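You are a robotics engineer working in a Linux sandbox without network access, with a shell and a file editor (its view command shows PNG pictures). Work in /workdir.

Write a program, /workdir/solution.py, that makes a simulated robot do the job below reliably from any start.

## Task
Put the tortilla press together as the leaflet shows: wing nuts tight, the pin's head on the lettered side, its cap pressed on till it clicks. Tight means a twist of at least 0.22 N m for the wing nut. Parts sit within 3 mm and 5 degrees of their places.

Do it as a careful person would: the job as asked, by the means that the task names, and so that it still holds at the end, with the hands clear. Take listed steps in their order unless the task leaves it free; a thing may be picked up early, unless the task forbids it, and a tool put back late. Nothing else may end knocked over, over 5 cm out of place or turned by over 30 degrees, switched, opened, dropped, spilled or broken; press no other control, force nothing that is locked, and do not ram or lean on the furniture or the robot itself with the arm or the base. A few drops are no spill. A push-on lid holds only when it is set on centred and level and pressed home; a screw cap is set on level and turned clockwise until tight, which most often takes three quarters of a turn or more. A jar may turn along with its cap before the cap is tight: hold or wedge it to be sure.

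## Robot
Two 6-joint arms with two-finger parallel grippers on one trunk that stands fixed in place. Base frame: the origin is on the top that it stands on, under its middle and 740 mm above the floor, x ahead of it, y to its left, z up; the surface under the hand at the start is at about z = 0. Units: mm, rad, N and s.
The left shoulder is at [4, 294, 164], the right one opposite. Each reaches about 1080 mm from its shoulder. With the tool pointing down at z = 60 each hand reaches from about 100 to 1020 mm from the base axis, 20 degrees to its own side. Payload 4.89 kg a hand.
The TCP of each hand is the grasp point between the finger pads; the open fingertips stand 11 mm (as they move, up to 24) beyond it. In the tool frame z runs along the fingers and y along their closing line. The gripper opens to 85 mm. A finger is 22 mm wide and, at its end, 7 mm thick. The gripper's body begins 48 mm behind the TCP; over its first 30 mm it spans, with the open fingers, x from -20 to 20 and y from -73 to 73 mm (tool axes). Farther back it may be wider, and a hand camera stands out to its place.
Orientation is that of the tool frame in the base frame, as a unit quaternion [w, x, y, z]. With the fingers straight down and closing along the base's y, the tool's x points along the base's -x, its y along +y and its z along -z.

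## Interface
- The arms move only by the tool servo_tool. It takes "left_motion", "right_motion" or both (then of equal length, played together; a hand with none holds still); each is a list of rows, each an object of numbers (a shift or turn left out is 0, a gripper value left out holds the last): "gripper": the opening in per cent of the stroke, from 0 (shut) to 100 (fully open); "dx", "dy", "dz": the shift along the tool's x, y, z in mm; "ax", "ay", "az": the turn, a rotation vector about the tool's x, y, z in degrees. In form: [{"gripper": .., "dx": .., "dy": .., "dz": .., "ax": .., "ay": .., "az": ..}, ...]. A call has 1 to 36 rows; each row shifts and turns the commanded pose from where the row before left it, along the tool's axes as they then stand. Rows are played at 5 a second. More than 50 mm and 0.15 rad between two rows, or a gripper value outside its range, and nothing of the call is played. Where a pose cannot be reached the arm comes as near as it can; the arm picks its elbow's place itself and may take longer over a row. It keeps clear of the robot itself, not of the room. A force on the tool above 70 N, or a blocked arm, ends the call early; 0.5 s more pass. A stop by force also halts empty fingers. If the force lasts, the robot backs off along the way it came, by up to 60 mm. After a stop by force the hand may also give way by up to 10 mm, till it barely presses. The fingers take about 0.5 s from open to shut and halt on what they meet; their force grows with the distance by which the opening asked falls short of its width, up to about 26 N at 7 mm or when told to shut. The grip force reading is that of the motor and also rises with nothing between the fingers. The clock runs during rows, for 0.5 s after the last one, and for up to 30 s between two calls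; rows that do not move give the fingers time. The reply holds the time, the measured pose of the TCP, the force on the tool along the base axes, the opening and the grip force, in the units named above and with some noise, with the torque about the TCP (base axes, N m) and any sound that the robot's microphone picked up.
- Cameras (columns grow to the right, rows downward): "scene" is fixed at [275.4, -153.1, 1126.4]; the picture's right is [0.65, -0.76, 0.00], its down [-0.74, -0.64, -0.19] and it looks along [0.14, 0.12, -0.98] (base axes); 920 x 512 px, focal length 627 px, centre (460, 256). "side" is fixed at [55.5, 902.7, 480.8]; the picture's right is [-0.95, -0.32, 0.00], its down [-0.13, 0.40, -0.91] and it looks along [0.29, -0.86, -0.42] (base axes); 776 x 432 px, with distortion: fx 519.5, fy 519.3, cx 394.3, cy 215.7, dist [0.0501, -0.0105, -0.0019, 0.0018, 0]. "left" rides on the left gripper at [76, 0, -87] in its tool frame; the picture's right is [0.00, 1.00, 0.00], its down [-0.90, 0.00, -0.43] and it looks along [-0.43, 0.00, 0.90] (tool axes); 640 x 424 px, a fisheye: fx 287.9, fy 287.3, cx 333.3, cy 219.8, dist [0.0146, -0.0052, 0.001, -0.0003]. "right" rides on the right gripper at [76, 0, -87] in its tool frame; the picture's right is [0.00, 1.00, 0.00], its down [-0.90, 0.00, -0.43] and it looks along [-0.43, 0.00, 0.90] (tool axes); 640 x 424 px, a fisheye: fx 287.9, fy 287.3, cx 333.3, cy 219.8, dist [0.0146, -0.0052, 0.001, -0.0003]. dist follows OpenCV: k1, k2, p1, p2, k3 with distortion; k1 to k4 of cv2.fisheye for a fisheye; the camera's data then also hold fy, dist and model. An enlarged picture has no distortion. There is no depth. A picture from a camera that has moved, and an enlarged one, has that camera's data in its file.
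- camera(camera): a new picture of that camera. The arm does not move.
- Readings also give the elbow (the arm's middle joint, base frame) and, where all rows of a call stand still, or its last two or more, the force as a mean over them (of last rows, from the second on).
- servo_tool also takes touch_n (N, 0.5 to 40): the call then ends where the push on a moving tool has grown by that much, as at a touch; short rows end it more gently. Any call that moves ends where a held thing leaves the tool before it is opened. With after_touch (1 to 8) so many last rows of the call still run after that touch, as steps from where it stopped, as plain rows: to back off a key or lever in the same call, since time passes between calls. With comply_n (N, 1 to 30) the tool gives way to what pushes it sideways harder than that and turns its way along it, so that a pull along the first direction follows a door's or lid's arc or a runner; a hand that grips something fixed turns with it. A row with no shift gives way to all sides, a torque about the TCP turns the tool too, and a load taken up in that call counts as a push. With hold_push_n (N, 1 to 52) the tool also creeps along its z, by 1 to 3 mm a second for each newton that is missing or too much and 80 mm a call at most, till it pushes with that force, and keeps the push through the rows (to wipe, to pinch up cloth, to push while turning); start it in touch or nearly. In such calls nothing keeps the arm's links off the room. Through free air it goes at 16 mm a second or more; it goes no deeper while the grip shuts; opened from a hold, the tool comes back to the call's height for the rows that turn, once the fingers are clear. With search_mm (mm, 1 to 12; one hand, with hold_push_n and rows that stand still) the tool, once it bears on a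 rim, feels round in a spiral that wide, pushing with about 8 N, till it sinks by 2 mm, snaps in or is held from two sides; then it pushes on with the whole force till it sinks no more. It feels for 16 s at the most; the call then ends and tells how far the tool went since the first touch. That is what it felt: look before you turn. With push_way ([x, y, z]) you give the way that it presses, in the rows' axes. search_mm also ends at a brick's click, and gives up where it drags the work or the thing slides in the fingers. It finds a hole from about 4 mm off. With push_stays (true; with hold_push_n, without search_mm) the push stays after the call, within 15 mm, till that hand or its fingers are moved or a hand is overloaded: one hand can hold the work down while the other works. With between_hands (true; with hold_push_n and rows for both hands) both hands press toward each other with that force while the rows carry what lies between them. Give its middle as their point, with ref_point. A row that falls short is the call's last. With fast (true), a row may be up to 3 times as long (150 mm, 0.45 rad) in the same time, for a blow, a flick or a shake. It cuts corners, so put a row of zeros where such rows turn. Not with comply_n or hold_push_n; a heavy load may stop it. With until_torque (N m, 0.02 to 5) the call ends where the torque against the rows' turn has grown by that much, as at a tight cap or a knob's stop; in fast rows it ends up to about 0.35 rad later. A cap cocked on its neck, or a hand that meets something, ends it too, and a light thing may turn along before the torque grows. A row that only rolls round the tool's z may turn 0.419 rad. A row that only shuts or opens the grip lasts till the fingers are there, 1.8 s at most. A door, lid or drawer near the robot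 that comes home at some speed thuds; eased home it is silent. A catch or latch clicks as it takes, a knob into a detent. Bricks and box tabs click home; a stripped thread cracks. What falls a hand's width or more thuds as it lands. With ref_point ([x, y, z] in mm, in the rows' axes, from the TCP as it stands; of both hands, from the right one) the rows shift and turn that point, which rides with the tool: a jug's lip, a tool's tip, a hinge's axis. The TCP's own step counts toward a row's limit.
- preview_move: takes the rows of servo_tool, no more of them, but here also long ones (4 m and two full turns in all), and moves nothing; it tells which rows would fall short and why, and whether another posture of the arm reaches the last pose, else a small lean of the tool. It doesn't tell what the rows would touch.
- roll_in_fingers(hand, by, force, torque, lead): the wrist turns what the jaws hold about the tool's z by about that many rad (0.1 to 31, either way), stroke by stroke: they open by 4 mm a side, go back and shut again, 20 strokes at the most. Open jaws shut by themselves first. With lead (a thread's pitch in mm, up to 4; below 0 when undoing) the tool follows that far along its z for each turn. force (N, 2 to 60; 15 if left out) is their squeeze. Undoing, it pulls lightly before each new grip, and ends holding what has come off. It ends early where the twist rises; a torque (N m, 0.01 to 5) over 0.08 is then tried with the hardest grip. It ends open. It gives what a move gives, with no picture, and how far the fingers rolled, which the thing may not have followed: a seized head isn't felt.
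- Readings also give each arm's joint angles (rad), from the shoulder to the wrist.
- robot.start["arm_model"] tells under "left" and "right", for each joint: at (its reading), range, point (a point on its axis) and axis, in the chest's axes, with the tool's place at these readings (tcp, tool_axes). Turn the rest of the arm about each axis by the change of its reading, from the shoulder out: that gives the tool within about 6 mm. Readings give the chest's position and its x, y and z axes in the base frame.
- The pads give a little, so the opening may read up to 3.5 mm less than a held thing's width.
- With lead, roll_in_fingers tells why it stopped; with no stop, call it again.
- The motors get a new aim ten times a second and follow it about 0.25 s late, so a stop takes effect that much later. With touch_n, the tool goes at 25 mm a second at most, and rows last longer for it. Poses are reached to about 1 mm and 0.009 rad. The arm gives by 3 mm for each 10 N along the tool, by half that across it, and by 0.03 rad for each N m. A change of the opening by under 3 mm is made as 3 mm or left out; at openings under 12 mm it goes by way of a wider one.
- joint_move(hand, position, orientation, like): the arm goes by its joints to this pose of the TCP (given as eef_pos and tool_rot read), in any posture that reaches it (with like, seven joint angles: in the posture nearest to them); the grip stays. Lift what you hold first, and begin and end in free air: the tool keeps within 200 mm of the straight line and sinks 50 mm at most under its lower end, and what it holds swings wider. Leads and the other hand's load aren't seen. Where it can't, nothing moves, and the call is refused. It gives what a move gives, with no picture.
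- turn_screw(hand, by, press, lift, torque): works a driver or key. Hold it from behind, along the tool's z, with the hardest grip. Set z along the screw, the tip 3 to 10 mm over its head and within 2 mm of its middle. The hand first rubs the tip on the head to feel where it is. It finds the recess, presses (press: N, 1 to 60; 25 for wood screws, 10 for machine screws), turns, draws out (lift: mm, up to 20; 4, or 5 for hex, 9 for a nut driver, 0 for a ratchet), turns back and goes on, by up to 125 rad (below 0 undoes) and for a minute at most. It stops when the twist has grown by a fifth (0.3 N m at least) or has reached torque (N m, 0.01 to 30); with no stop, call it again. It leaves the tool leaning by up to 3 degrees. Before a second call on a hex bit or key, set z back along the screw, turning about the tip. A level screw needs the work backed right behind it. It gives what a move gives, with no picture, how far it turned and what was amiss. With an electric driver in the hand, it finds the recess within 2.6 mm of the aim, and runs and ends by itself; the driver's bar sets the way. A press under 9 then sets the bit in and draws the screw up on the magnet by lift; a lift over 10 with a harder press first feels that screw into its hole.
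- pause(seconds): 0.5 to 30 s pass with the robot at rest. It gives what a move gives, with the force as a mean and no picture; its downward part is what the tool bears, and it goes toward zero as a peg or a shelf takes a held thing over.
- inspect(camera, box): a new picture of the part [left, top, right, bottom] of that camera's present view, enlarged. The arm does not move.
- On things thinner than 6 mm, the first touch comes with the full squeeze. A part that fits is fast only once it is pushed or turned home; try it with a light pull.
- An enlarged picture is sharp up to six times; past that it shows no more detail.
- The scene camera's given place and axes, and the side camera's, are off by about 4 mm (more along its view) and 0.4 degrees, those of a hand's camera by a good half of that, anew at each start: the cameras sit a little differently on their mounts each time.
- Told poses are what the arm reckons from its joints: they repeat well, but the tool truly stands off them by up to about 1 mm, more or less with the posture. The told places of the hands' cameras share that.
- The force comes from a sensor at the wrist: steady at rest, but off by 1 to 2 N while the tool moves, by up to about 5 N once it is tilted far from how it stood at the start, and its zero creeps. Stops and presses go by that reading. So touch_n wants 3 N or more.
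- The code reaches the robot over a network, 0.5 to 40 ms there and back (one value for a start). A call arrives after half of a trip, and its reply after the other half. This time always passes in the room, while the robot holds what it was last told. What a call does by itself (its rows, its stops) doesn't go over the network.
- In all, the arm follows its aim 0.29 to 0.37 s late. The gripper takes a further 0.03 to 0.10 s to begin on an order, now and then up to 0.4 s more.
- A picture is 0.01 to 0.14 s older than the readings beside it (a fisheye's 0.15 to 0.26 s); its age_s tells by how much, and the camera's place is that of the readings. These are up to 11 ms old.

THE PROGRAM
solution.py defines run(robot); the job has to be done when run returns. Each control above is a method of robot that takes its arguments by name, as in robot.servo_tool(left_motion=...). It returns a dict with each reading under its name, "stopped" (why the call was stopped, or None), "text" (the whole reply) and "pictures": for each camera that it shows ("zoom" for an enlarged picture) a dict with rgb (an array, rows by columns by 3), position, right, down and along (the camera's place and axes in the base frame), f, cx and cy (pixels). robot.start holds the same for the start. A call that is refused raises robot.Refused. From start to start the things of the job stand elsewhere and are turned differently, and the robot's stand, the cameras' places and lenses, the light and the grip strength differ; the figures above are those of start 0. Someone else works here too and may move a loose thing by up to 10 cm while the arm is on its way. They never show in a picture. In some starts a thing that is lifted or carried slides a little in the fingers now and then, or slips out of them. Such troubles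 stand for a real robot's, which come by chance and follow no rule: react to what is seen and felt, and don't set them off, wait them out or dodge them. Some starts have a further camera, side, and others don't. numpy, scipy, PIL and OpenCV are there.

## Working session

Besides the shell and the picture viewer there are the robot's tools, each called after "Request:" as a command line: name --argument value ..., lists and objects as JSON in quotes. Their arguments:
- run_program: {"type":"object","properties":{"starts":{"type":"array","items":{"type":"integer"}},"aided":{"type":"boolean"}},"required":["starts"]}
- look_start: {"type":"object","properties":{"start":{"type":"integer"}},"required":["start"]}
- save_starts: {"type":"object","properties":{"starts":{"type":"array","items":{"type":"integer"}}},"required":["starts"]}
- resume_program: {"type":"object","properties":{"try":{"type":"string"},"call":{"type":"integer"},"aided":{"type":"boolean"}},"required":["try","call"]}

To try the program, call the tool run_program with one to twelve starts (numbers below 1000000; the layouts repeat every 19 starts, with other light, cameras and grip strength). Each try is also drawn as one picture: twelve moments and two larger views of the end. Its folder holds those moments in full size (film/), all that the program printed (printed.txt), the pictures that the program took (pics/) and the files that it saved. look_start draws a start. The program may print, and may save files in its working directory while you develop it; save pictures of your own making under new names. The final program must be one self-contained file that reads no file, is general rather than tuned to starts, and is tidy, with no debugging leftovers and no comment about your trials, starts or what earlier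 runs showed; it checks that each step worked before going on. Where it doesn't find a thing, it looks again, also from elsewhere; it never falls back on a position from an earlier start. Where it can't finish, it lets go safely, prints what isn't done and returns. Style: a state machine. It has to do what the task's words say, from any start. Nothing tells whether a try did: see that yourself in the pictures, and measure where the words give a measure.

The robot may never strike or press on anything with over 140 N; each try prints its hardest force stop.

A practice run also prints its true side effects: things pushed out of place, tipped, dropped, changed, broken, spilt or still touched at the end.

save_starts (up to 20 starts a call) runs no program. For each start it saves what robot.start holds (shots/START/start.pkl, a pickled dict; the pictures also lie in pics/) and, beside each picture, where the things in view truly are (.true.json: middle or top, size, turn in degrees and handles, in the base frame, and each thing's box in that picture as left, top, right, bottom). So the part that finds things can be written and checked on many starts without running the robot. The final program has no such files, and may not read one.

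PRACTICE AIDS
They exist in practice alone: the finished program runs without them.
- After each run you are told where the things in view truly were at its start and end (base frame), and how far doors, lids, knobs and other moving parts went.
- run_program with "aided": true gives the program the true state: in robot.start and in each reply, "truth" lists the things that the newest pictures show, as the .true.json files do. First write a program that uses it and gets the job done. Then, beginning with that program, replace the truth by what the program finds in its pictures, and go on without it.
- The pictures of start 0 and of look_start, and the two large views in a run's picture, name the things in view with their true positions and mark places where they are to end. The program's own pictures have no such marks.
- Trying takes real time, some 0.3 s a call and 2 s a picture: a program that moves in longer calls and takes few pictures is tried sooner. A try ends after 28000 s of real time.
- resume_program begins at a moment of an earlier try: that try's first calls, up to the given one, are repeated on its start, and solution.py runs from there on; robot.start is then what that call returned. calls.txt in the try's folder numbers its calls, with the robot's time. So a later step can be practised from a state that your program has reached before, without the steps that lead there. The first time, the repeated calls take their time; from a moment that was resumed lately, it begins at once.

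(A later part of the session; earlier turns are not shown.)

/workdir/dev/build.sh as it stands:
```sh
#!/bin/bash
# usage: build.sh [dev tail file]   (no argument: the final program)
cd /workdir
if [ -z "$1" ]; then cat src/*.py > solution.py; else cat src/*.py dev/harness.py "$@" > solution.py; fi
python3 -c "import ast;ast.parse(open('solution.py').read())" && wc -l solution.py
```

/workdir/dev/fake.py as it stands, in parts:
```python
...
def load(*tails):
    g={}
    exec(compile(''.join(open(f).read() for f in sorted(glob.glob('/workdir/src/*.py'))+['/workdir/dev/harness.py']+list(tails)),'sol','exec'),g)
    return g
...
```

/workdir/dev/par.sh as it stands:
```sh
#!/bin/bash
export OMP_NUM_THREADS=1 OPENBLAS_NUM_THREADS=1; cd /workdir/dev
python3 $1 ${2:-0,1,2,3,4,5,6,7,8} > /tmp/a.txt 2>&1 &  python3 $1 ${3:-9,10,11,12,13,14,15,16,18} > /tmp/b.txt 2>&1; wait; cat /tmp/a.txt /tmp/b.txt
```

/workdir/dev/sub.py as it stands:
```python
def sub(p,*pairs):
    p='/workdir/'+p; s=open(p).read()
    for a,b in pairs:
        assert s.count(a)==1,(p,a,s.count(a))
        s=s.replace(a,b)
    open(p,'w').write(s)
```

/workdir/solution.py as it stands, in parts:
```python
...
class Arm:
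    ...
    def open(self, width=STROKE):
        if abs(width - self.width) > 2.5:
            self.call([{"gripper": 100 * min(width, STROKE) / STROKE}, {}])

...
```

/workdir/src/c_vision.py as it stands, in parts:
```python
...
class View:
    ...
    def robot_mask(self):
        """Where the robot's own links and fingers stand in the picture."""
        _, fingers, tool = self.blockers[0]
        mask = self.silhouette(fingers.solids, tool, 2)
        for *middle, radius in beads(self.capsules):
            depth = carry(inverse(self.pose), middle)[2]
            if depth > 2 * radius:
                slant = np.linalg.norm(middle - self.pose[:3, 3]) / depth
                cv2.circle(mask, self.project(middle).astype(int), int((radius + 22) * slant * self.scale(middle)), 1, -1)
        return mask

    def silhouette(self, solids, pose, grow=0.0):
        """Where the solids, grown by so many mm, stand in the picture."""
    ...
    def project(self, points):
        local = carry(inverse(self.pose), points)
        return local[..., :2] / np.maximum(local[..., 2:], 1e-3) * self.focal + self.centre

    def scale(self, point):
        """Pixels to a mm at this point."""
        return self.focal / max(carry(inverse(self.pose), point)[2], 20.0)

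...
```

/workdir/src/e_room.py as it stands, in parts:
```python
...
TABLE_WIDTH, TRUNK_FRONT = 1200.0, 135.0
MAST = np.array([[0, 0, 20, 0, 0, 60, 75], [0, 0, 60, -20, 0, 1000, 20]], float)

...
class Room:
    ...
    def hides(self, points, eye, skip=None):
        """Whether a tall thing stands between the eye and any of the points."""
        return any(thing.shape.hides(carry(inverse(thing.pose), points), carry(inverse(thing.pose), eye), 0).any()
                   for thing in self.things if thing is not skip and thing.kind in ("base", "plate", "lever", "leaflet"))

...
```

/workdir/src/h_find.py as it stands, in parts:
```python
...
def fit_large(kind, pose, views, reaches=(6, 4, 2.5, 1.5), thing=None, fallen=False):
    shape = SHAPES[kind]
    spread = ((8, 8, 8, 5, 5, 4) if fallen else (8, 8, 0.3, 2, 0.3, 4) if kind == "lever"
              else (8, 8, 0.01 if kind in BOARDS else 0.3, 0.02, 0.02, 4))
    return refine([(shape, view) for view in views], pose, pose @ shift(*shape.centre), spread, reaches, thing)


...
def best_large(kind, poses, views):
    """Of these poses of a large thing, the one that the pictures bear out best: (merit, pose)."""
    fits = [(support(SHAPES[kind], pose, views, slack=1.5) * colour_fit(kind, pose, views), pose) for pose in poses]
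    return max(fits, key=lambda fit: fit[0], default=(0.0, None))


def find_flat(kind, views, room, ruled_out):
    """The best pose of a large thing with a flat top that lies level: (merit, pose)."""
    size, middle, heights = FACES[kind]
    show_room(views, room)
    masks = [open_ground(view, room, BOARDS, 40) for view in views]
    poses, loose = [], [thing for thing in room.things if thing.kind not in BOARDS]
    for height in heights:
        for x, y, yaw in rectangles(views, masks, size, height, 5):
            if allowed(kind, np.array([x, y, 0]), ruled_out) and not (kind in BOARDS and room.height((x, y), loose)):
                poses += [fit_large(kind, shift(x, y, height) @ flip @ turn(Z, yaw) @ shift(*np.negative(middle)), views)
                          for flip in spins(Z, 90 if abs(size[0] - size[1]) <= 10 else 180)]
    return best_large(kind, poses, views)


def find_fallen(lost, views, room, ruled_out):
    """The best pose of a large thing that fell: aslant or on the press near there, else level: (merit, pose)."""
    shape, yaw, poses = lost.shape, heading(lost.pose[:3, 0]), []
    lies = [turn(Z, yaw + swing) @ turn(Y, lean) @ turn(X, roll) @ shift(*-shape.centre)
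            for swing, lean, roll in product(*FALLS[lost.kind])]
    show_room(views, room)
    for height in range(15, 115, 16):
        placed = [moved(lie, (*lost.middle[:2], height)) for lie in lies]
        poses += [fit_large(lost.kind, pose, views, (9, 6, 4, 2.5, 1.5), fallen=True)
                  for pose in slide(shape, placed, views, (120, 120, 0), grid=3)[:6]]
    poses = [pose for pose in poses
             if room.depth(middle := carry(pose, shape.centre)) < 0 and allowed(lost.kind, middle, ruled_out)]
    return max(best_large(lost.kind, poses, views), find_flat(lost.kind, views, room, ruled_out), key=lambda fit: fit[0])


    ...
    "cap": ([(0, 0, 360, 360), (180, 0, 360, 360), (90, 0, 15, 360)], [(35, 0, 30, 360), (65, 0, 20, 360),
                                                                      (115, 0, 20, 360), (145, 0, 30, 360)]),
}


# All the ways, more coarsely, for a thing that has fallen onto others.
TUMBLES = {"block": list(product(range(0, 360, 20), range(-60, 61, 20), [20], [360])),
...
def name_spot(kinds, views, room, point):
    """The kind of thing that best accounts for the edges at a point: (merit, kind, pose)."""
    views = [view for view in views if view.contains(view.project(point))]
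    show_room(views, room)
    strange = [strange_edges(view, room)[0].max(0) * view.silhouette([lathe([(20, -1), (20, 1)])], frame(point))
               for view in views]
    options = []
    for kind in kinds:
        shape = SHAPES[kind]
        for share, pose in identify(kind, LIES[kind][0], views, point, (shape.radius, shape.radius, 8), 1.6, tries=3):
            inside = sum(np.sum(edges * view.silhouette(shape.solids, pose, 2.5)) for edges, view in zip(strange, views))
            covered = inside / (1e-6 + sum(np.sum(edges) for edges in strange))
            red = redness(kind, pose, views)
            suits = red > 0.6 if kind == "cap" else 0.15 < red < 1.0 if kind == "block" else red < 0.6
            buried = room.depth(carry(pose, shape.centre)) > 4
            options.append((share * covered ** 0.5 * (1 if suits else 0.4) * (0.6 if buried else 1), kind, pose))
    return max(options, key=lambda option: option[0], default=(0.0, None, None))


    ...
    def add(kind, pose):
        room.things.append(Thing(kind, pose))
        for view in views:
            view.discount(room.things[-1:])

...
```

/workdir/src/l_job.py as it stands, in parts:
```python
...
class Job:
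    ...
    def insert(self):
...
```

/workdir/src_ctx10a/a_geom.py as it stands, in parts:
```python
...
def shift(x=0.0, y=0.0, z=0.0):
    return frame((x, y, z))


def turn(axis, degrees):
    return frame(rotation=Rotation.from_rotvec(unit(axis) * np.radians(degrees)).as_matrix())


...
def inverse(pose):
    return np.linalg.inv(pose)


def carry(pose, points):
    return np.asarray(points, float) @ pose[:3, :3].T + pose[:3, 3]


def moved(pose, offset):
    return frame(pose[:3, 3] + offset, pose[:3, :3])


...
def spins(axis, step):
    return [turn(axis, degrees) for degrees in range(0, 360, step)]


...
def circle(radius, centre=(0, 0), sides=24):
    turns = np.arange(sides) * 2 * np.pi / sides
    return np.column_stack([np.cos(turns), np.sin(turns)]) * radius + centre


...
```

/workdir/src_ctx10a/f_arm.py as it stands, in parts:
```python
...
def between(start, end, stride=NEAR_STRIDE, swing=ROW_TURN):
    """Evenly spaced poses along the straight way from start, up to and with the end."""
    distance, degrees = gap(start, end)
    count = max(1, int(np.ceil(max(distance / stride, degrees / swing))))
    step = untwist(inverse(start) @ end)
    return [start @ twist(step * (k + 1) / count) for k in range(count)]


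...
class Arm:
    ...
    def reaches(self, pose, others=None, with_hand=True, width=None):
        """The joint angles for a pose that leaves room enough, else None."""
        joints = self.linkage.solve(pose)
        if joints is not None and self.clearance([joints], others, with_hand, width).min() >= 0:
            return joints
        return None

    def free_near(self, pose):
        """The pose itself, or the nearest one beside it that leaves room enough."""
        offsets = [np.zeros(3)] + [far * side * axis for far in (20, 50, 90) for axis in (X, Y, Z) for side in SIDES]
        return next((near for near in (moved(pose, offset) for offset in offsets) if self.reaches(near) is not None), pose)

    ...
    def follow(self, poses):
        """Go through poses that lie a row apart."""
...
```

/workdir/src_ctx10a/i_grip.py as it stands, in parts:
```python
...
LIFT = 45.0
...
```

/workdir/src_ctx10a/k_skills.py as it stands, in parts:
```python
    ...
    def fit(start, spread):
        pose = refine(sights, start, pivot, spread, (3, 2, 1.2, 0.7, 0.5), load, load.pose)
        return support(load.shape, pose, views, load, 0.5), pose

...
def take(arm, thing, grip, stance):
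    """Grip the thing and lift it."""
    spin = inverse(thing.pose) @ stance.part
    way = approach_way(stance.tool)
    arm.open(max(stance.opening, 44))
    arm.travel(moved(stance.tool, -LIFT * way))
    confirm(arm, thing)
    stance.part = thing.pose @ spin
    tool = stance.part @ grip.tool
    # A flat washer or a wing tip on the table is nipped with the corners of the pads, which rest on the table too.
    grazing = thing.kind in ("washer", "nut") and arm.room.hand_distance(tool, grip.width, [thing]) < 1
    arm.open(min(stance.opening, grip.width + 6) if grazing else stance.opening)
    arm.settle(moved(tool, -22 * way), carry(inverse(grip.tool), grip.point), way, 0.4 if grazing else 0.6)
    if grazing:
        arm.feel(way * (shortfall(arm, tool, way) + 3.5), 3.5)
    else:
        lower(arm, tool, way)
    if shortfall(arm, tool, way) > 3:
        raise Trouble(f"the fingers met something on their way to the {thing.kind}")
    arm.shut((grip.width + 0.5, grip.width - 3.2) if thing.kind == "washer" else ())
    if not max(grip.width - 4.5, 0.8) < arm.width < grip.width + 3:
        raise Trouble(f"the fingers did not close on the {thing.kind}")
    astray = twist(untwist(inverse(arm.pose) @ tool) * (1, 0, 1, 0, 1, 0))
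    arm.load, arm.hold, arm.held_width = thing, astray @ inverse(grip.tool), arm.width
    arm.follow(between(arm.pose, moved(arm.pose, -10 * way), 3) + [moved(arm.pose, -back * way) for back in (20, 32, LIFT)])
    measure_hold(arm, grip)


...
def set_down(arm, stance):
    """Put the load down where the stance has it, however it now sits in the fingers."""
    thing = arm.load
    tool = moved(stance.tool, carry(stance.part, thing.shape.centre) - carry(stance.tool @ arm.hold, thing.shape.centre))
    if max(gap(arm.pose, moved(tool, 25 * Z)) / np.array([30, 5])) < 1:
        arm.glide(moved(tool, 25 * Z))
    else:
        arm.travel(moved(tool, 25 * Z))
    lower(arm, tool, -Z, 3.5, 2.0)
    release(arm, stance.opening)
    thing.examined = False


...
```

```bash
cd /workdir && PAT='0[34][58]_start*' dev/par.sh t48.py 0 1 | cut -c1-220
```

```text
035_start1008 230 nut [([446.0, -343.0, 20.0], 0)] miss [1.]  18s
035_start1009 352 nut [([471.0, -361.0, 8.0], 89)] miss [4.]  7s
035_start1012 358 nut [([125.0, 51.0, 10.0], 0)] miss [1.]  1s
035_start1014 283 nut [([235.0, -243.0, 10.0], 0), ([470.0, -225.0, 20.0], 0)] miss [1. 1.]  1s
035_start1014 464 nut [([195.0, 0.0, 10.0], 0)] miss [2.]  2s
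035_start1017 251 washer [([398.0, -180.0, 19.0], 0)] miss [1.]  2s
035_start1023 177 block [([512.0, -307.0, 16.0], 60)] miss [4.]  7s
035_start1025 145 block [([359.0, -64.0, 49.0], 66), ([455.0, -60.0, 36.0], 0)] miss [98.  1.] <<< [[456.0, -60.0, 36.0]] 4s
038_start1026 158 washer [([444.0, -115.0, 1.0], 0)] miss [2.]  2s
038_start1027 309 nut [([420.0, -222.0, 17.0], 90)] miss [1.]  2s
038_start1029 103 block [([385.0, -131.0, 54.0], 90)] miss [2.]  10s
038_start1031 132 block [([312.0, -129.0, 19.0], 89)] miss [999] <<< [] 28s
038_start1038 252 nut [([472.0, -282.0, 10.0], 0)] miss [2.]  15s
038_start1038 616 cap [([619.0, -310.0, 10.0], 90)] miss [4.]  13s
038_start1041 526 nut [([313.0, -150.0, 34.0], 0), ([402.0, -138.0, 60.0], 0)] miss [ 2. 93.] <<< [[314.0, -149.0, 32.0]] 16s
038_start1044 133 block [([275.0, -160.0, 22.0], 0)] miss [2.]  3s
038_start1044 280 washer [([278.0, -30.0, 1.0], 180)] miss [0.]  1s
048_start1048 98 block [([472.0, -256.0, 19.0], 17)] miss [2.]  2s
048_start1048 319 nut [([444.0, -225.0, 9.0], 76)] miss [4.]  16s
048_start1051 202 block [([450.0, 399.0, 22.0], 180)] miss [1.]  2s
048_start1051 660 pin [([122.0, 107.0, 8.0], 95)] miss [6.]  43s
048_start1053 376 nut [([327.0, -195.0, 34.0], 0)] miss [2.]  16s
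048_start1055 219 washer [([414.0, -142.0, 11.0], 0)] miss [1.]  1s
048_start1056 422 nut [([244.0, -152.0, 8.0], 85)] miss [4.]  1s
048_start1058 239 nut [([426.0, -158.0, 16.0], 114)] miss [1.]  1s
048_start1059 284 washer [([450.0, -68.0, 49.0], 0), ([333.0, -62.0, 49.0], 180)] miss [999 999] <<< [] 9s
048_start1062 572 cap [([513.0, -48.0, 9.0], 180)] miss [4.]  14s
035_start1008 476 pin [([394.0, -306.0, 21.0], 90)] miss [2.]  2s
035_start1009 391 nut [([471.0, -361.0, 8.0], 89)] miss [1.]  1s
035_start1012 572 cap [([462.0, -169.0, 19.0], 0)] miss [5.]  2s
035_start1014 437 nut [([336.0, 198.0, 60.0], 0), ([498.0, 175.0, 10.0], 0)] miss [176.   9.] <<< [[503.0, 182.0, 9.0]] 19s
035_start1016 563 cap [([254.0, -321.0, 19.0], 0)] miss [2.]  1s
035_start1022 492 pin [([149.0, 138.0, 8.0], 95)] miss [7.]  32s
035_start1023 212 block [([446.0, -181.0, 22.0], 90)] miss [1.]  3s
035_start1025 163 block [([359.0, -64.0, 49.0], 66)] miss [6.]  2s
038_start1027 174 block [([317.0, -228.0, 22.0], 0)] miss [2.]  3s
038_start1028 525 cap [([496.0, 191.0, 10.0], 90)] miss [6.]  15s
038_start1029 242 block [([385.0, -131.0, 54.0], 90)] miss [1.]  11s
038_start1031 144 block [([312.0, -129.0, 19.0], 89)] miss [4.]  3s
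038_start1038 373 nut [([390.0, -196.0, 20.0], 0)] miss [4.]  17s
038_start1039 668 nut [([387.0, -110.0, 6.0], 114)] miss [9.]  21s
038_start1042 634 pin [([213.0, 104.0, 8.0], 95)] miss [2.]  4s
038_start1044 240 washer [([278.0, -30.0, 1.0], 180)] miss [2.]  2s
048_start1045 203 washer [([352.0, -114.0, 1.0], 0)] miss [4.]  2s
048_start1048 289 nut [([445.0, -225.0, 9.0], 76)] miss [2.]  2s
048_start1051 128 block [([230.0, -152.0, 12.0], 180)] miss [2.]  3s
048_start1051 642 pin [([122.0, 107.0, 8.0], 95)] miss [10.]  33s
048_start1053 359 nut [([327.0, -195.0, 34.0], 0)] miss [2.]  22s
048_start1053 586 cap [([449.0, 92.0, 9.0], 180)] miss [3.]  2s
048_start1056 97 block [([410.0, -135.0, 22.0], 90)] miss [2.]  11s
048_start1056 452 nut [([240.0, -147.0, 7.0], 88)] miss [1.]  1s
048_start1059 272 washer [([450.0, -68.0, 49.0], 0), ([333.0, -62.0, 49.0], 180)] miss [999 999] <<< [] 10s
048_start1062 553 cap [([513.0, -48.0, 9.0], 180)] miss [5.]  2s
```

```bash
cd /workdir && cat src/a_geom.py src/b_shapes.py src/d_kin.py
```

```text
from collections import Counter
from functools import cached_property, lru_cache
from itertools import chain, cycle, islice, product

import cv2
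import numpy as np
from scipy.sparse.csgraph import dijkstra
from scipy.spatial.transform import Rotation

# ---------------------------------------------------------------- geometry

X, Y, Z = np.eye(3)


def unit(v):
    v = np.asarray(v, float)
    return v / np.maximum(np.linalg.norm(v, axis=-1, keepdims=True), 1e-12)


def frame(position=(0, 0, 0), rotation=np.eye(3)):
    pose = np.eye(4)
    pose[:3, :3], pose[:3, 3] = rotation, position
    return pose


def shift(x=0.0, y=0.0, z=0.0):
    return frame((x, y, z))


def turn(axis, degrees):
    return frame(rotation=Rotation.from_rotvec(unit(axis) * np.radians(degrees)).as_matrix())


def twist(step):
    """The pose of a shift (mm) and a rotation vector (rad)."""
    return frame(step[:3], Rotation.from_rotvec(step[3:]).as_matrix())


def untwist(pose):
    return np.r_[pose[:3, 3], Rotation.from_matrix(pose[:3, :3]).as_rotvec()]


def inverse(pose):
    return np.linalg.inv(pose)


def carry(pose, points):
    return np.asarray(points, float) @ pose[:3, :3].T + pose[:3, 3]


def moved(pose, offset):
    return frame(pose[:3, 3] + offset, pose[:3, :3])


def angle(a, b):
    return float(np.degrees(np.arccos(np.clip(unit(a) @ unit(b), -1, 1))))


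def gap(a, b):
    """Distance (mm) and angle (degrees) between two poses."""
    step = untwist(inverse(a) @ b)
    return float(np.linalg.norm(step[:3])), float(np.degrees(np.linalg.norm(step[3:])))


def heading(direction):
    return float(np.degrees(np.arctan2(direction[1], direction[0])))


def spins(axis, step):
    return [turn(axis, degrees) for degrees in range(0, 360, step)]


class Solid:
    """A convex body skinned over a stack of polygons."""

    def __init__(self, rings):
        rings = np.asarray(rings, float)
        self.corners = rings.reshape(-1, 3)
        self.centre = self.corners.mean(0)
        self.radius = np.linalg.norm(self.corners - self.centre, axis=1).max()
        after = np.roll(rings, -1, 1)
        side = unit(np.cross(after[1:] - rings[:-1], rings[1:] - after[:-1]))
        side *= np.sign(np.sum(side * (rings[1:] - self.centre), -1, keepdims=True))
        lid = unit(np.cross(rings[0] - rings[0].mean(0), after[0] - rings[0].mean(0)).sum(0))
        lid *= np.sign(lid @ (rings[-1].mean(0) - rings[0].mean(0)))
        lids = np.broadcast_to(lid, side[:1].shape)
        faces = np.concatenate([-lids, side, lids])
        parts = zip((rings, after, faces[:-1], faces[1:]),
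                    (rings[:-1], rings[1:], np.roll(side, 1, 1), side))
        self.edges = np.stack([np.concatenate(pair).reshape(-1, 3) for pair in parts], 1)
        self.normals = np.vstack([side.reshape(-1, 3), -lid, lid])
        self.levels = (self.corners @ self.normals.T).max(0)

    def depth(self, points):
        """Roughly how far the points lie outside of the body; below zero inside."""
        return (points @ self.normals.T - self.levels).max(-1)

    def hides(self, points, eye, margin):
        """Which points the body, grown by the margin, hides from the eye."""
        hidden = np.zeros(len(points), bool)
        rays = points - eye
        near = np.linalg.norm(np.cross(self.centre - eye, unit(rays)), axis=1) < self.radius + margin + 1
        speed = rays[near] @ self.normals.T
        reach = (self.levels + margin - self.normals @ eye) / np.where(np.abs(speed) < 1e-9, 1e-9, speed)
        enter = np.where(speed <= -1e-9, reach, 0).max(1)
        leave = np.where(speed > -1e-9, reach, 1).min(1)
        hidden[near] = enter < np.minimum(leave, 1)
        return hidden


def lift_outline(outline, axis, level):
    return np.insert(np.asarray(outline, float), axis, level, axis=1)


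def prism(outline, axis, low, high):
    return Solid([lift_outline(outline, axis, level) for level in (low, high)])


def box(x, y, z):
    return prism([(x[0], y[0]), (x[1], y[0]), (x[1], y[1]), (x[0], y[1])], 2, *z)


def circle(radius, centre=(0, 0), sides=24):
    turns = np.arange(sides) * 2 * np.pi / sides
    return np.column_stack([np.cos(turns), np.sin(turns)]) * radius + centre


def lathe(profile, axis=2, centre=(0, 0)):
    return Solid([lift_outline(circle(radius, centre), axis, level) for radius, level in profile])


def rim(radius, axis, level, facing, centre=(0, 0)):
    """The edges of a round hole in a face."""
    ring = lift_outline(circle(radius, centre), axis, level)
    normal = np.tile(np.eye(3)[axis] * facing, (len(ring), 1))
    return np.stack([ring, np.roll(ring, -1, 0), normal, normal], 1)


def slab(x, y, z, radius):
    """A box with rounded edges."""
    quarter = np.radians([0, 22.5, 45, 67.5, 90])
    hubs = [(x[1] - radius, y[1] - radius), (x[0] + radius, y[1] - radius),
            (x[0] + radius, y[0] + radius), (x[1] - radius, y[0] + radius)]

    def ring(bulge, level):
        return [(a + bulge * np.cos(t + k * np.pi / 2), b + bulge * np.sin(t + k * np.pi / 2), level)
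                for k, (a, b) in enumerate(hubs) for t in quarter]

    profile = [(radius * np.sin(t), radius * (1 - np.cos(t))) for t in np.radians([11, 34, 56, 79])]
    return Solid([ring(bulge, z[0] + rise) for bulge, rise in profile]
                 + [ring(bulge, z[1] - rise) for bulge, rise in profile[::-1]])


def arc(centre, radius, first, last, count):
    turns = np.radians(np.linspace(first, last, count))
    return list(np.column_stack([np.cos(turns), np.sin(turns)]) * radius + centre)


class Shape:
    """A rigid thing made of convex solids, with points spread along its edges."""

    def __init__(self, solids, holes=(), spacing=1.0):
        self.solids = solids
        edges = np.concatenate([solid.edges for solid in solids] + list(holes))
        spans = edges[:, 1] - edges[:, 0]
        lengths = np.linalg.norm(spans, axis=1)
        counts = np.maximum(1, np.round(lengths / spacing)).astype(int)
        index = np.repeat(np.arange(len(edges)), counts)
        share = np.concatenate([(np.arange(count) + 0.5) / count for count in counts])
        points = edges[index, 0] + spans[index] * share[:, None]
        one, two = edges[index, 2], edges[index, 3]
        bend = np.sum(one * two, 1)
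        crease = bend < np.cos(np.radians(28))
        seam = np.zeros(len(points), bool)
        for a, b in ((one, two), (two, one)):
            seam |= (self.depth(points + 0.3 * a - 0.1 * b) < 0) & (self.depth(points + 0.3 * a + 0.1 * b) >= 0)
        keep = ~(crease & seam) & (self.depth(points) > -0.2)
        self.points, self.one, self.two = points[keep], one[keep], two[keep]
        self.tangents = unit(spans)[index][keep]
        self.weights = (lengths / counts)[index][keep]
        self.crease = (crease | (bend > 1 - 1e-9))[keep]
        self.corners = np.vstack([solid.corners for solid in solids])
        self.centre = (self.corners.min(0) + self.corners.max(0)) / 2
        self.half = np.ptp(self.corners, axis=0) / 2
        self.radius = np.linalg.norm(self.corners - self.centre, axis=1).max()
        _, first = np.unique(np.round(self.points / (3 * spacing)), axis=0, return_index=True)
        self.skin = self.points[first]

    def depth(self, points):
        return np.min([solid.depth(points) for solid in self.solids], 0)

    def distance(self, points, radii=0.0):
        """The least gap to balls round these points; exact only where it is small."""
        gaps = (np.abs(points - self.centre) - self.half).max(1) - radii
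        near = gaps < 16
        if near.any():
            gaps[near] = np.maximum(gaps[near], self.depth(points[near]) - np.broadcast_to(radii, gaps.shape)[near])
        return float(gaps.min())

    @cached_property
    def balls(self):
        """A few balls that cover the edges: rows of a middle and a radius."""
        cells = np.unique(np.round((self.skin - self.centre) / 28), axis=0, return_inverse=True)[1].ravel()
        groups = [self.skin[cells == cell] for cell in range(cells.max() + 1)]
        return np.array([np.append(group.mean(0), np.linalg.norm(group - group.mean(0), axis=1).max())
                         for group in groups])

    def outline(self, eye):
        """Indices of the edge points that can be seen from the eye."""
        rays = eye - self.points
        one, two = np.sum(rays * self.one, 1) > 0, np.sum(rays * self.two, 1) > 0
        index = np.flatnonzero((one != two) | (self.crease & one))
        return index[~self.hides(self.points[index], eye, -0.15)]

    def hides(self, points, eye, margin):
        if not (np.linalg.norm(np.cross(self.centre - eye, unit(points - eye)), axis=1) < self.radius + 2).any():
            return np.zeros(len(points), bool)
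        return np.any([solid.hides(points, eye, margin) for solid in self.solids], 0)


# ---------------------------------------------------------------- the parts (mm)

SIDES = (1, -1)
BASE_TOP = 24.0
STUD_X, STUD_Y, STUD_TOP = 134.0, 56.0, 60.0
AXLE_X = 110.0
PIVOT_X, PIVOT_Z = -128.0, 92.0
POST_HALF = 31.0
BAR_X = -104.5
BLOCK_HOLE = 13.0
BLOCK_TOP = BASE_TOP + 24.0
PIN_HEAD, PIN_LENGTH = 16.0, 91.0
CAP_HEIGHT = 16.5
BOARD_TOP, RIDGE_TOP = 10.0, 18.0


def span(side, near, far):
    return sorted((side * near, side * far))


def stud_solid(side):
    return lathe([(3, BASE_TOP), (3, STUD_TOP - 1.2), (2, STUD_TOP)], 2, (STUD_X, side * STUD_Y))


def base_shape(whole=True):
    """Origin under the middle, x toward the studs, the lettering on the -y side; or its forked post alone."""
    cheek = [(-148, BASE_TOP), (-110, BASE_TOP), (-110, 104), (-118, 112), (-140, 112), (-148, 104)]
    post = [box((-148, -110), (-13, 13), (BASE_TOP, 80)), box((-148, -140.5), (-13, 13), (80, 92))]
    post += [prism(cheek, 1, *span(side, 13, POST_HALF)) for side in SIDES]
    holes = [rim(4.7, 1, side * level, side * facing, (PIVOT_X, PIVOT_Z))
             for side in SIDES for level, facing in ((POST_HALF, 1), (13, -1))]
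    if not whole:
        return Shape(post, holes)
    return Shape([slab((-150, 150), (-95, 95), (0, BASE_TOP), 2.7), *post, *map(stud_solid, SIDES)], holes, 2.0)


def plate_shape():
    """Origin under the middle of the axle, x from the bar toward the axle."""
    return Shape([slab((-210, -25), (-90, 90), (0, 18), 2.0),
                  prism([(-28, 0)] + arc((0, 9), 9, -90, 90, 11) + [(-28, 18)], 1, -40, 40),
                  box((BAR_X - 12, BAR_X + 12), (-70, 70), (18, 56)),
                  lathe([(4, -66), (4, 66)], 1, (0, 9))], spacing=2.0)


def block_shape():
    """Origin in the middle, x toward the hole, the notch below."""
    return Shape([box((-26, 26), (-12, 12), (1.5, 11.8)), box((-26, -15.75), (-12, 12), (-11.8, 1.5)),
                  box((-6.25, 26), (-12, 12), (-11.8, 1.5))],
                 [rim(3.7, 2, side * 11.8, side, (BLOCK_HOLE, 0)) for side in SIDES])


def washer_shape():
    return Shape([lathe([(10, -1), (10, 1)])], [rim(3.5, 2, side, side) for side in SIDES], 0.7)


def nut_shape():
    """Origin under the hub, the wings along x."""
    wing = np.array([(5.6, 1.2), (12, 3.1), (18, 11.3), (18, 17.3), (15.1, 20), (10.4, 19.3), (5.5, 8.8)])
    return Shape([lathe([(7, 0), (7, 8.4), (6.45, 9)])] + [prism(wing * (side, 1), 1, -1.8, 1.8) for side in SIDES],
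                 [rim(3.8, 2, 9, 1), rim(3.8, 2, 0, -1)], 0.7)


def lever_shape():
    """Origin in the hole, x toward the handle."""
    return Shape([prism([(250, -12), (250, 12)] + arc((0, 0), 12, 90, 270, 13), 1, -11, 11)],
                 [rim(4.6, 1, side * 11, side) for side in SIDES], 1.5)


def pin_shape():
    """Origin on the head's outer face, z toward the tip."""
    return Shape([lathe([(8, 0), (11, 3), (11, PIN_HEAD - 2), (9.2, PIN_HEAD)]),
                  lathe([(4, PIN_HEAD), (4, PIN_LENGTH - 2.8), (2.2, PIN_LENGTH)])], spacing=0.8)


def cap_shape():
    """Origin in the mouth, z toward the closed end."""
    return Shape([lathe([(10, 0), (10, CAP_HEIGHT - 3), (7, CAP_HEIGHT)])], [rim(5.5, 2, 0, -1)], 0.7)


def fittings_board_shape():
    """The board with two ridges for the washers and two cradles for the pin."""
    solids = [slab((-110, 110), (-120, 120), (0, BOARD_TOP), 1.5)]
    solids += [box((x - 4, x + 4), (0, 40), (BOARD_TOP, RIDGE_TOP)) for x in (-60, 0)]
    for y in (-6, 29):
        solids += [box((50, 80), (y - 4, y + 4), (BOARD_TOP, 17))]
        solids += [box(np.add(65, span(side, 4.6, 9.8)), (y - 4, y + 4), (17, 22)) for side in SIDES]
    return Shape(solids, spacing=2.0)


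SHAPES = {
    "base": base_shape(), "plate": plate_shape(), "block": block_shape(), "washer": washer_shape(),
    "nut": nut_shape(), "lever": lever_shape(), "pin": pin_shape(), "cap": cap_shape(),
    "fittings board": fittings_board_shape(),
    "plate board": Shape([slab((-145, 145), (-140, 140), (0, BOARD_TOP), 1.5)], spacing=3.0),
    "leaflet": Shape([prism([(0, 0), (193, 0), (193, 265)], 1, -210, 210)], spacing=4.0),
    "unseen": Shape([box((300, 900), (-800, 800), (0, 220))], spacing=50.0),
}
POST = base_shape(whole=False)
STUDS = {side: Shape([stud_solid(side)], spacing=0.5) for side in SIDES}
# The things that others may lie on, with the number of their first solids that have a level top.
FLATS = {"base": 1, "plate": 2, "fittings board": 1, "plate board": 1}


# ---------------------------------------------------------------- the gripper, in the tool frame

STROKE = 85.0
CAMERA_MOUNT = frame((76, 0, -87), np.array([[0, 1, 0], [-0.9025, 0, -0.4307], [-0.4307, 0, 0.9025]]).T)


def fingertip(width):
    """How far the fingertips stand beyond the TCP at this opening."""
    return float(np.sqrt(57.15 ** 2 - (width / 2 - 5.6) ** 2)) - 32.7


def finger_pads(width, rounded=False):
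    """The pads look rounded, but meet things with square corners."""
    half, tip = width / 2, fingertip(width)
    end = arc((6, tip - 5), 5, 0, 90, 5) + arc((-6, tip - 5), 5, 90, 180, 5) if rounded else [(11, tip), (-11, tip)]
    pad = [(-11, tip - 37.4), (11, tip - 37.4)] + end
    return [prism(pad, 1, *span(side, half + 0.15, half + 6.8)) for side in SIDES]


def finger_links(width):
    half, tip = width / 2, fingertip(width)
    wide = 65 + 0.2 * half
    link = np.array([(half, tip - 38), (half + 26, tip - 40), (half + 33, tip - 46), (wide, -60 - 0.6 * half),
                     (wide, -75 - 0.5 * half), (38, -100), (0, -100), (0, -48)])
    return ([box((-7.5, 7.5), span(side, half + 6.8, half + 14), (tip - 40, tip - 6.5)) for side in SIDES]
            + [prism(link * (side, 1), 0, -18, 18) for side in SIDES])


HOUSING = Shape([lathe([(38, -142), (38, -100)]), box((36, 101), (-20, 20), (-120, -83)),
                 box((-56, -30), (-18, 18), (-122, -84))], spacing=3.0)


@lru_cache(maxsize=None)
def jaws(width):
    """The fingers at a whole number of mm, and points all over the hand."""
    fingers = Shape(finger_pads(width) + finger_links(width), spacing=3.0)
    tips = Shape(finger_pads(width), spacing=0.7).skin
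    return fingers, np.vstack([tips[tips[:, 2] > fingertip(width) - 16], fingers.points, HOUSING.skin])


@lru_cache(maxsize=None)
def hand_balls(width):
    """Balls that cover the hand: rows of a middle and a radius."""
    half, tip = width / 2, fingertip(width)
    balls = [(0, 0, -121, 44), (0, 0, -72, 30), (54, 0, -101, 31), (84, 0, -101, 32), (-43, 0, -103, 29)]
    for side in SIDES:
        balls += [(0, side * (half + 5), tip - 8, 13.5), (0, side * (half + 6), tip - 27, 16),
                  (0, side * (half + 17), tip - 52, 26), (0, side * (40 + 0.3 * half), -66 - 0.55 * half, 32)]
    return np.array(balls, float)


# ---------------------------------------------------------------- arm model

class Linkage:
    """Joint angles and tool poses of one arm, in the elbow-up posture that it starts in."""

    def __init__(self, model, chest):
        points = np.array(model["point"]) + chest
        axes = np.array(model["axis"])
        self.foot = points[0]
        self.sense = np.sign(axes[0, 2])
        self.limits = np.delete(model["range"], 2, 0)
        self.shoulder_offset = (points[1] - self.foot) @ axes[1]
        self.wrist_offset = (points[6] - self.foot) @ axes[1]
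        self.upper, self.fore = (np.linalg.norm(np.cross(points[b] - points[a], axes[1]))
                                 for a, b in ((1, 3), (3, 4)))
        self.wrist = (points[6] - points[5]) @ axes[5] * -self.sense
        self.tool = (points[5] - chest - model["tcp"]) @ -np.array(model["tool_axes"][2])

    def chain(self, joints):
        """Sideways axis, elbow, end of the forearm, wrist and tool pose."""
        swing, lift, bend, pitch, lean, roll = joints
        ahead = np.array([np.cos(swing), self.sense * np.sin(swing), 0])
        side = np.cross(Z, ahead)
        elbow = self.foot + self.upper * (np.sin(lift) * ahead + np.cos(lift) * Z)
        end = elbow + self.fore * (np.sin(lift + bend) * ahead + np.cos(lift + bend) * Z)
        slope = lift + bend - pitch
        link = np.cos(slope) * ahead - np.sin(slope) * Z
        across = np.cross(link, side)
        tool_z = self.sense * np.cos(lean) * side - np.sin(lean) * across
        spin = self.sense * roll
        tool_x = -np.cos(spin) * link + np.sin(spin) * np.cross(link, tool_z)
        wrist = end + self.wrist_offset * side + self.wrist * link
        axes = np.column_stack([tool_x, np.cross(tool_z, tool_x), tool_z])
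        return side, elbow, end, wrist, frame(wrist + self.tool * tool_z, axes)

    def solve(self, pose):
        """Joint angles for a tool pose, or None where it is out of reach."""
        tool_x, tool_z = pose[:3, 0], pose[:3, 2]
        wrist = pose[:3, 3] - self.tool * tool_z - self.foot
        radius = np.hypot(*wrist[:2])
        if radius < abs(self.wrist_offset) + 25:
            return None
        swing = np.arctan2(wrist[1], wrist[0]) - np.arcsin(self.wrist_offset / radius)
        ahead = np.array([np.cos(swing), np.sin(swing), 0])
        side = np.array([-ahead[1], ahead[0], 0])
        link = unit(np.cross(tool_z, side))
        end = wrist - self.wrist * link
        out, up = end @ ahead, end[2]
        cosine = (out ** 2 + up ** 2 - self.upper ** 2 - self.fore ** 2) / (2 * self.upper * self.fore)
        if not -0.915 < cosine < 0.97 or abs(tool_z @ side) > 0.94:
            return None
        bend = np.arccos(cosine)
        lift = np.arctan2(out, up) - np.arctan2(self.fore * np.sin(bend), self.upper + self.fore * cosine)
        pitch = lift + bend - np.arctan2(-link[2], link @ ahead)
        spin = np.arctan2(tool_x @ np.cross(link, tool_z), -tool_x @ link)
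        joints = np.array([self.sense * swing, lift, bend, pitch,
                           np.arccos(self.sense * tool_z @ side), self.sense * spin])
        inside = (joints > self.limits[:, 0] + 0.04) & (joints < self.limits[:, 1] - 0.04)
        return joints if inside.all() else None

    def capsules(self, joints):
        """The links from the foot to the flange, as rows of two end points and a radius."""
        side, elbow, end, wrist, tool = self.chain(joints)
        inward = side * np.sign(self.shoulder_offset)
        knee = end + self.wrist_offset * side
        links = [(self.foot * (1, 1, 0), self.foot, 68), (self.foot, self.foot + 150 * inward, 64),
                 (self.foot + 138 * inward, elbow + 138 * inward, 52), (elbow + 150 * inward, elbow + 12 * inward, 62),
                 (elbow + 7 * inward, end + 7 * inward, 46), (end, knee, 46),
                 (knee + 0.15 * (knee - wrist), wrist, 44), (wrist - 26 * tool[:3, 2], wrist + 110 * tool[:3, 2], 43)]
        return np.array([np.r_[a, b, radius] for a, b, radius in links]), tool


def beads(capsules):
    """Balls that fill the capsules: rows of a middle and a radius."""
    share = np.linspace(0, 1, 8)[:, None, None]
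    middles = capsules[:, :3] + share * (capsules[:, 3:6] - capsules[:, :3])
    return np.column_stack([middles.reshape(-1, 3), np.tile(capsules[:, 6], len(share))])


def separation(balls, capsules):
    """The least distance between any ball and any capsule."""
    start, line = capsules[:, :3], capsules[:, 3:6] - capsules[:, :3]
    offsets = balls[:, None, :3] - start
    share = np.clip(np.sum(offsets * line, 2) / np.sum(line * line, 1), 0, 1)
    return float((np.linalg.norm(offsets - share[..., None] * line, axis=2) - balls[:, 3:] - capsules[:, 6]).min())
```

```bash
cd /workdir && dev/build.sh && awk 'length>120{print FILENAME": "FNR": "length}' src/*.py; python3 - <<'EOF'
import ast,re,collections
s=open('/workdir/solution.py').read()
t=ast.parse(s)
words=collections.Counter(re.findall(r'[A-Za-z_]\w*',s))
names=set()
for n in ast.walk(t):
    if isinstance(n,(ast.FunctionDef,ast.ClassDef)): names.add(n.name)
    if isinstance(n,ast.Name) and isinstance(n.ctx,ast.Store): names.add(n.id)
    if isinstance(n,ast.Attribute) and isinstance(n.ctx,ast.Store): names.add(n.attr)
    if isinstance(n,ast.alias): names.add(n.asname or n.name)
    if isinstance(n,ast.arg): names.add(n.arg)
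print([n for n in names if words[n]<2])
EOF
python3 -m pyflakes solution.py 2>&1 | head
```

```text
2566 solution.py
src/c_vision.py: 67: 122
src/e_room.py: 75: 121
src/f_arm.py: 113: 123
src/h_find.py: 147: 121
src/h_find.py: 164: 121
src/h_find.py: 277: 121
src/k_skills.py: 200: 124
src/k_skills.py: 215: 121
[]
python3.13: No module named pyflakes
```

```bash
cd /workdir && python3 - <<'EOF'
import sys; sys.path.insert(0,'dev')
from sub import sub
sub('src/c_vision.py',('''                cv2.circle(mask, self.project(middle).astype(int), int((radius + 22) * slant * self.scale(middle)), 1, -1)''',
'''                size = int((radius + 22) * slant * self.scale(middle))
                cv2.circle(mask, self.project(middle).astype(int), size, 1, -1)'''))
sub('src/e_room.py',('''        return any(thing.shape.hides(carry(inverse(thing.pose), points), carry(inverse(thing.pose), eye), 0).any()
                   for thing in self.things if thing is not skip and thing.kind in ("base", "plate", "lever", "leaflet"))''',
'''        return any(thing.shape.hides(carry(inverse(thing.pose), points), carry(inverse(thing.pose), eye), 0).any()
                   for thing in self.things if thing is not skip and thing.kind in TALL)'''),
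('''MAST = np''','''TALL = ("base", "plate", "lever", "leaflet")
MAST = np'''))
sub('src/f_arm.py',('''        return next((near for near in (moved(pose, offset) for offset in offsets) if self.reaches(near) is not None), pose)''',
'''        nearby = (moved(pose, offset) for offset in offsets)
        return next((near for near in nearby if self.reaches(near) is not None), pose)'''))
sub('src/h_find.py',('''                poses += [fit_large(kind, shift(x, y, height) @ flip @ turn(Z, yaw) @ shift(*np.negative(middle)), views)
                          for flip in spins(Z, 90 if abs(size[0] - size[1]) <= 10 else 180)]''',
'''                lie = turn(Z, yaw) @ shift(*np.negative(middle))
                poses += [fit_large(kind, shift(x, y, height) @ flip @ lie, views)
                          for flip in spins(Z, 90 if abs(size[0] - size[1]) <= 10 else 180)]'''),
('''    return max(best_large(lost.kind, poses, views), find_flat(lost.kind, views, room, ruled_out), key=lambda fit: fit[0])''',
'''    fits = best_large(lost.kind, poses, views), find_flat(lost.kind, views, room, ruled_out)
    return max(fits, key=lambda fit: fit[0])'''),
('''            inside = sum(np.sum(edges * view.silhouette(shape.solids, pose, 2.5)) for edges, view in zip(strange, views))''',
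'''            inside = sum(np.sum(edges * view.silhouette(shape.solids, pose, 2.5))
                         for edges, view in zip(strange, views))'''),
('''(115, 0, 20, 360), (145, 0, 30, 360)]),
}


# All''','''(115, 0, 20, 360), (145, 0, 30, 360)]),
}
# All'''))
sub('src/k_skills.py',('''    arm.follow(between(arm.pose, moved(arm.pose, -10 * way), 3) + [moved(arm.pose, -back * way) for back in (20, 32, LIFT)])''',
'''    arm.follow(between(arm.pose, moved(arm.pose, -10 * way), 3)
               + [moved(arm.pose, -back * way) for back in (20, 32, LIFT)])'''),
('''    thing = arm.load
    tool = moved(stance.tool, carry(stance.part, thing.shape.centre) - carry(stance.tool @ arm.hold, thing.shape.centre))''',
'''    thing, centre = arm.load, arm.load.shape.centre
    tool = moved(stance.tool, carry(stance.part, centre) - carry(stance.tool @ arm.hold, centre))'''))
sub('src/a_geom.py',('''from collections import Counter''','''"""Puts the tortilla press together with two arms.

The parts are found by fitting their shapes to the edges in the hand cameras' pictures. A state machine (Job) then
takes them in the leaflet's order: look closely, plan a grip, pick, line up, insert, fasten, check.
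"""
from collections import Counter'''))
EOF
awk 'length>120{print FILENAME": "FNR": "length}' src/*.py; cat dev/mk.py; cat dev/brief.sh; python3 dev/mk.py None; cp -r src src_ctx11a
```

```text
# usage: mk.py [stop_after] [run dir] [number of parts placed]   -> dev build; prints the call to resume from
import sys,pickle,base64,zlib,subprocess
tail=f"STOP_AFTER={sys.argv[1] if len(sys.argv)>1 else None}\n"
if len(sys.argv)>2:
    S=[e['snap'] for e in pickle.load(open(f'/workdir/runs/{sys.argv[2]}/log.pkl','rb'))['log'] if e['what']=='snap']
    s=[s for s in S if sum(p is not None for p in s['places'])==int(sys.argv[3])][int(sys.argv[4]) if len(sys.argv)>4 else 0]
    tail+=f"SNAP=pickle.loads(zlib.decompress(base64.b64decode({base64.b64encode(zlib.compress(pickle.dumps(s)))!r})))\n"; print('resume at call',s['n'])
import os
if os.environ.get('EXTRA'): tail+=open(os.environ['EXTRA']).read()
open('/tmp/tail.py','w').write(tail); subprocess.run(['/workdir/dev/build.sh','/tmp/tail.py'])
#!/bin/bash
# brief.sh run [starts]: one line per start
cd /workdir; for d in runs/$1_start*; do echo "== $d"; grep -E '^(short|thread False|screwed|pressed|setback|not done|   plan.*staging=True)|crack|thud|Traceback' $d/trace.txt | cut -c1-110 | sed -E 's/(short.* -?[0-9]+\.[0-9])[0-9]*/\1/; s/^short //; s/thread ([-0-9.]+) \[.* ([-0-9.]+) *\]/T\1,\2/; s/   plan /P/; s/staging=True //; s/ None//' | paste -sd'|' | sed 's/  */ /g; s/ on the / /g; s/ side//g'; done
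2715 solution.py
```

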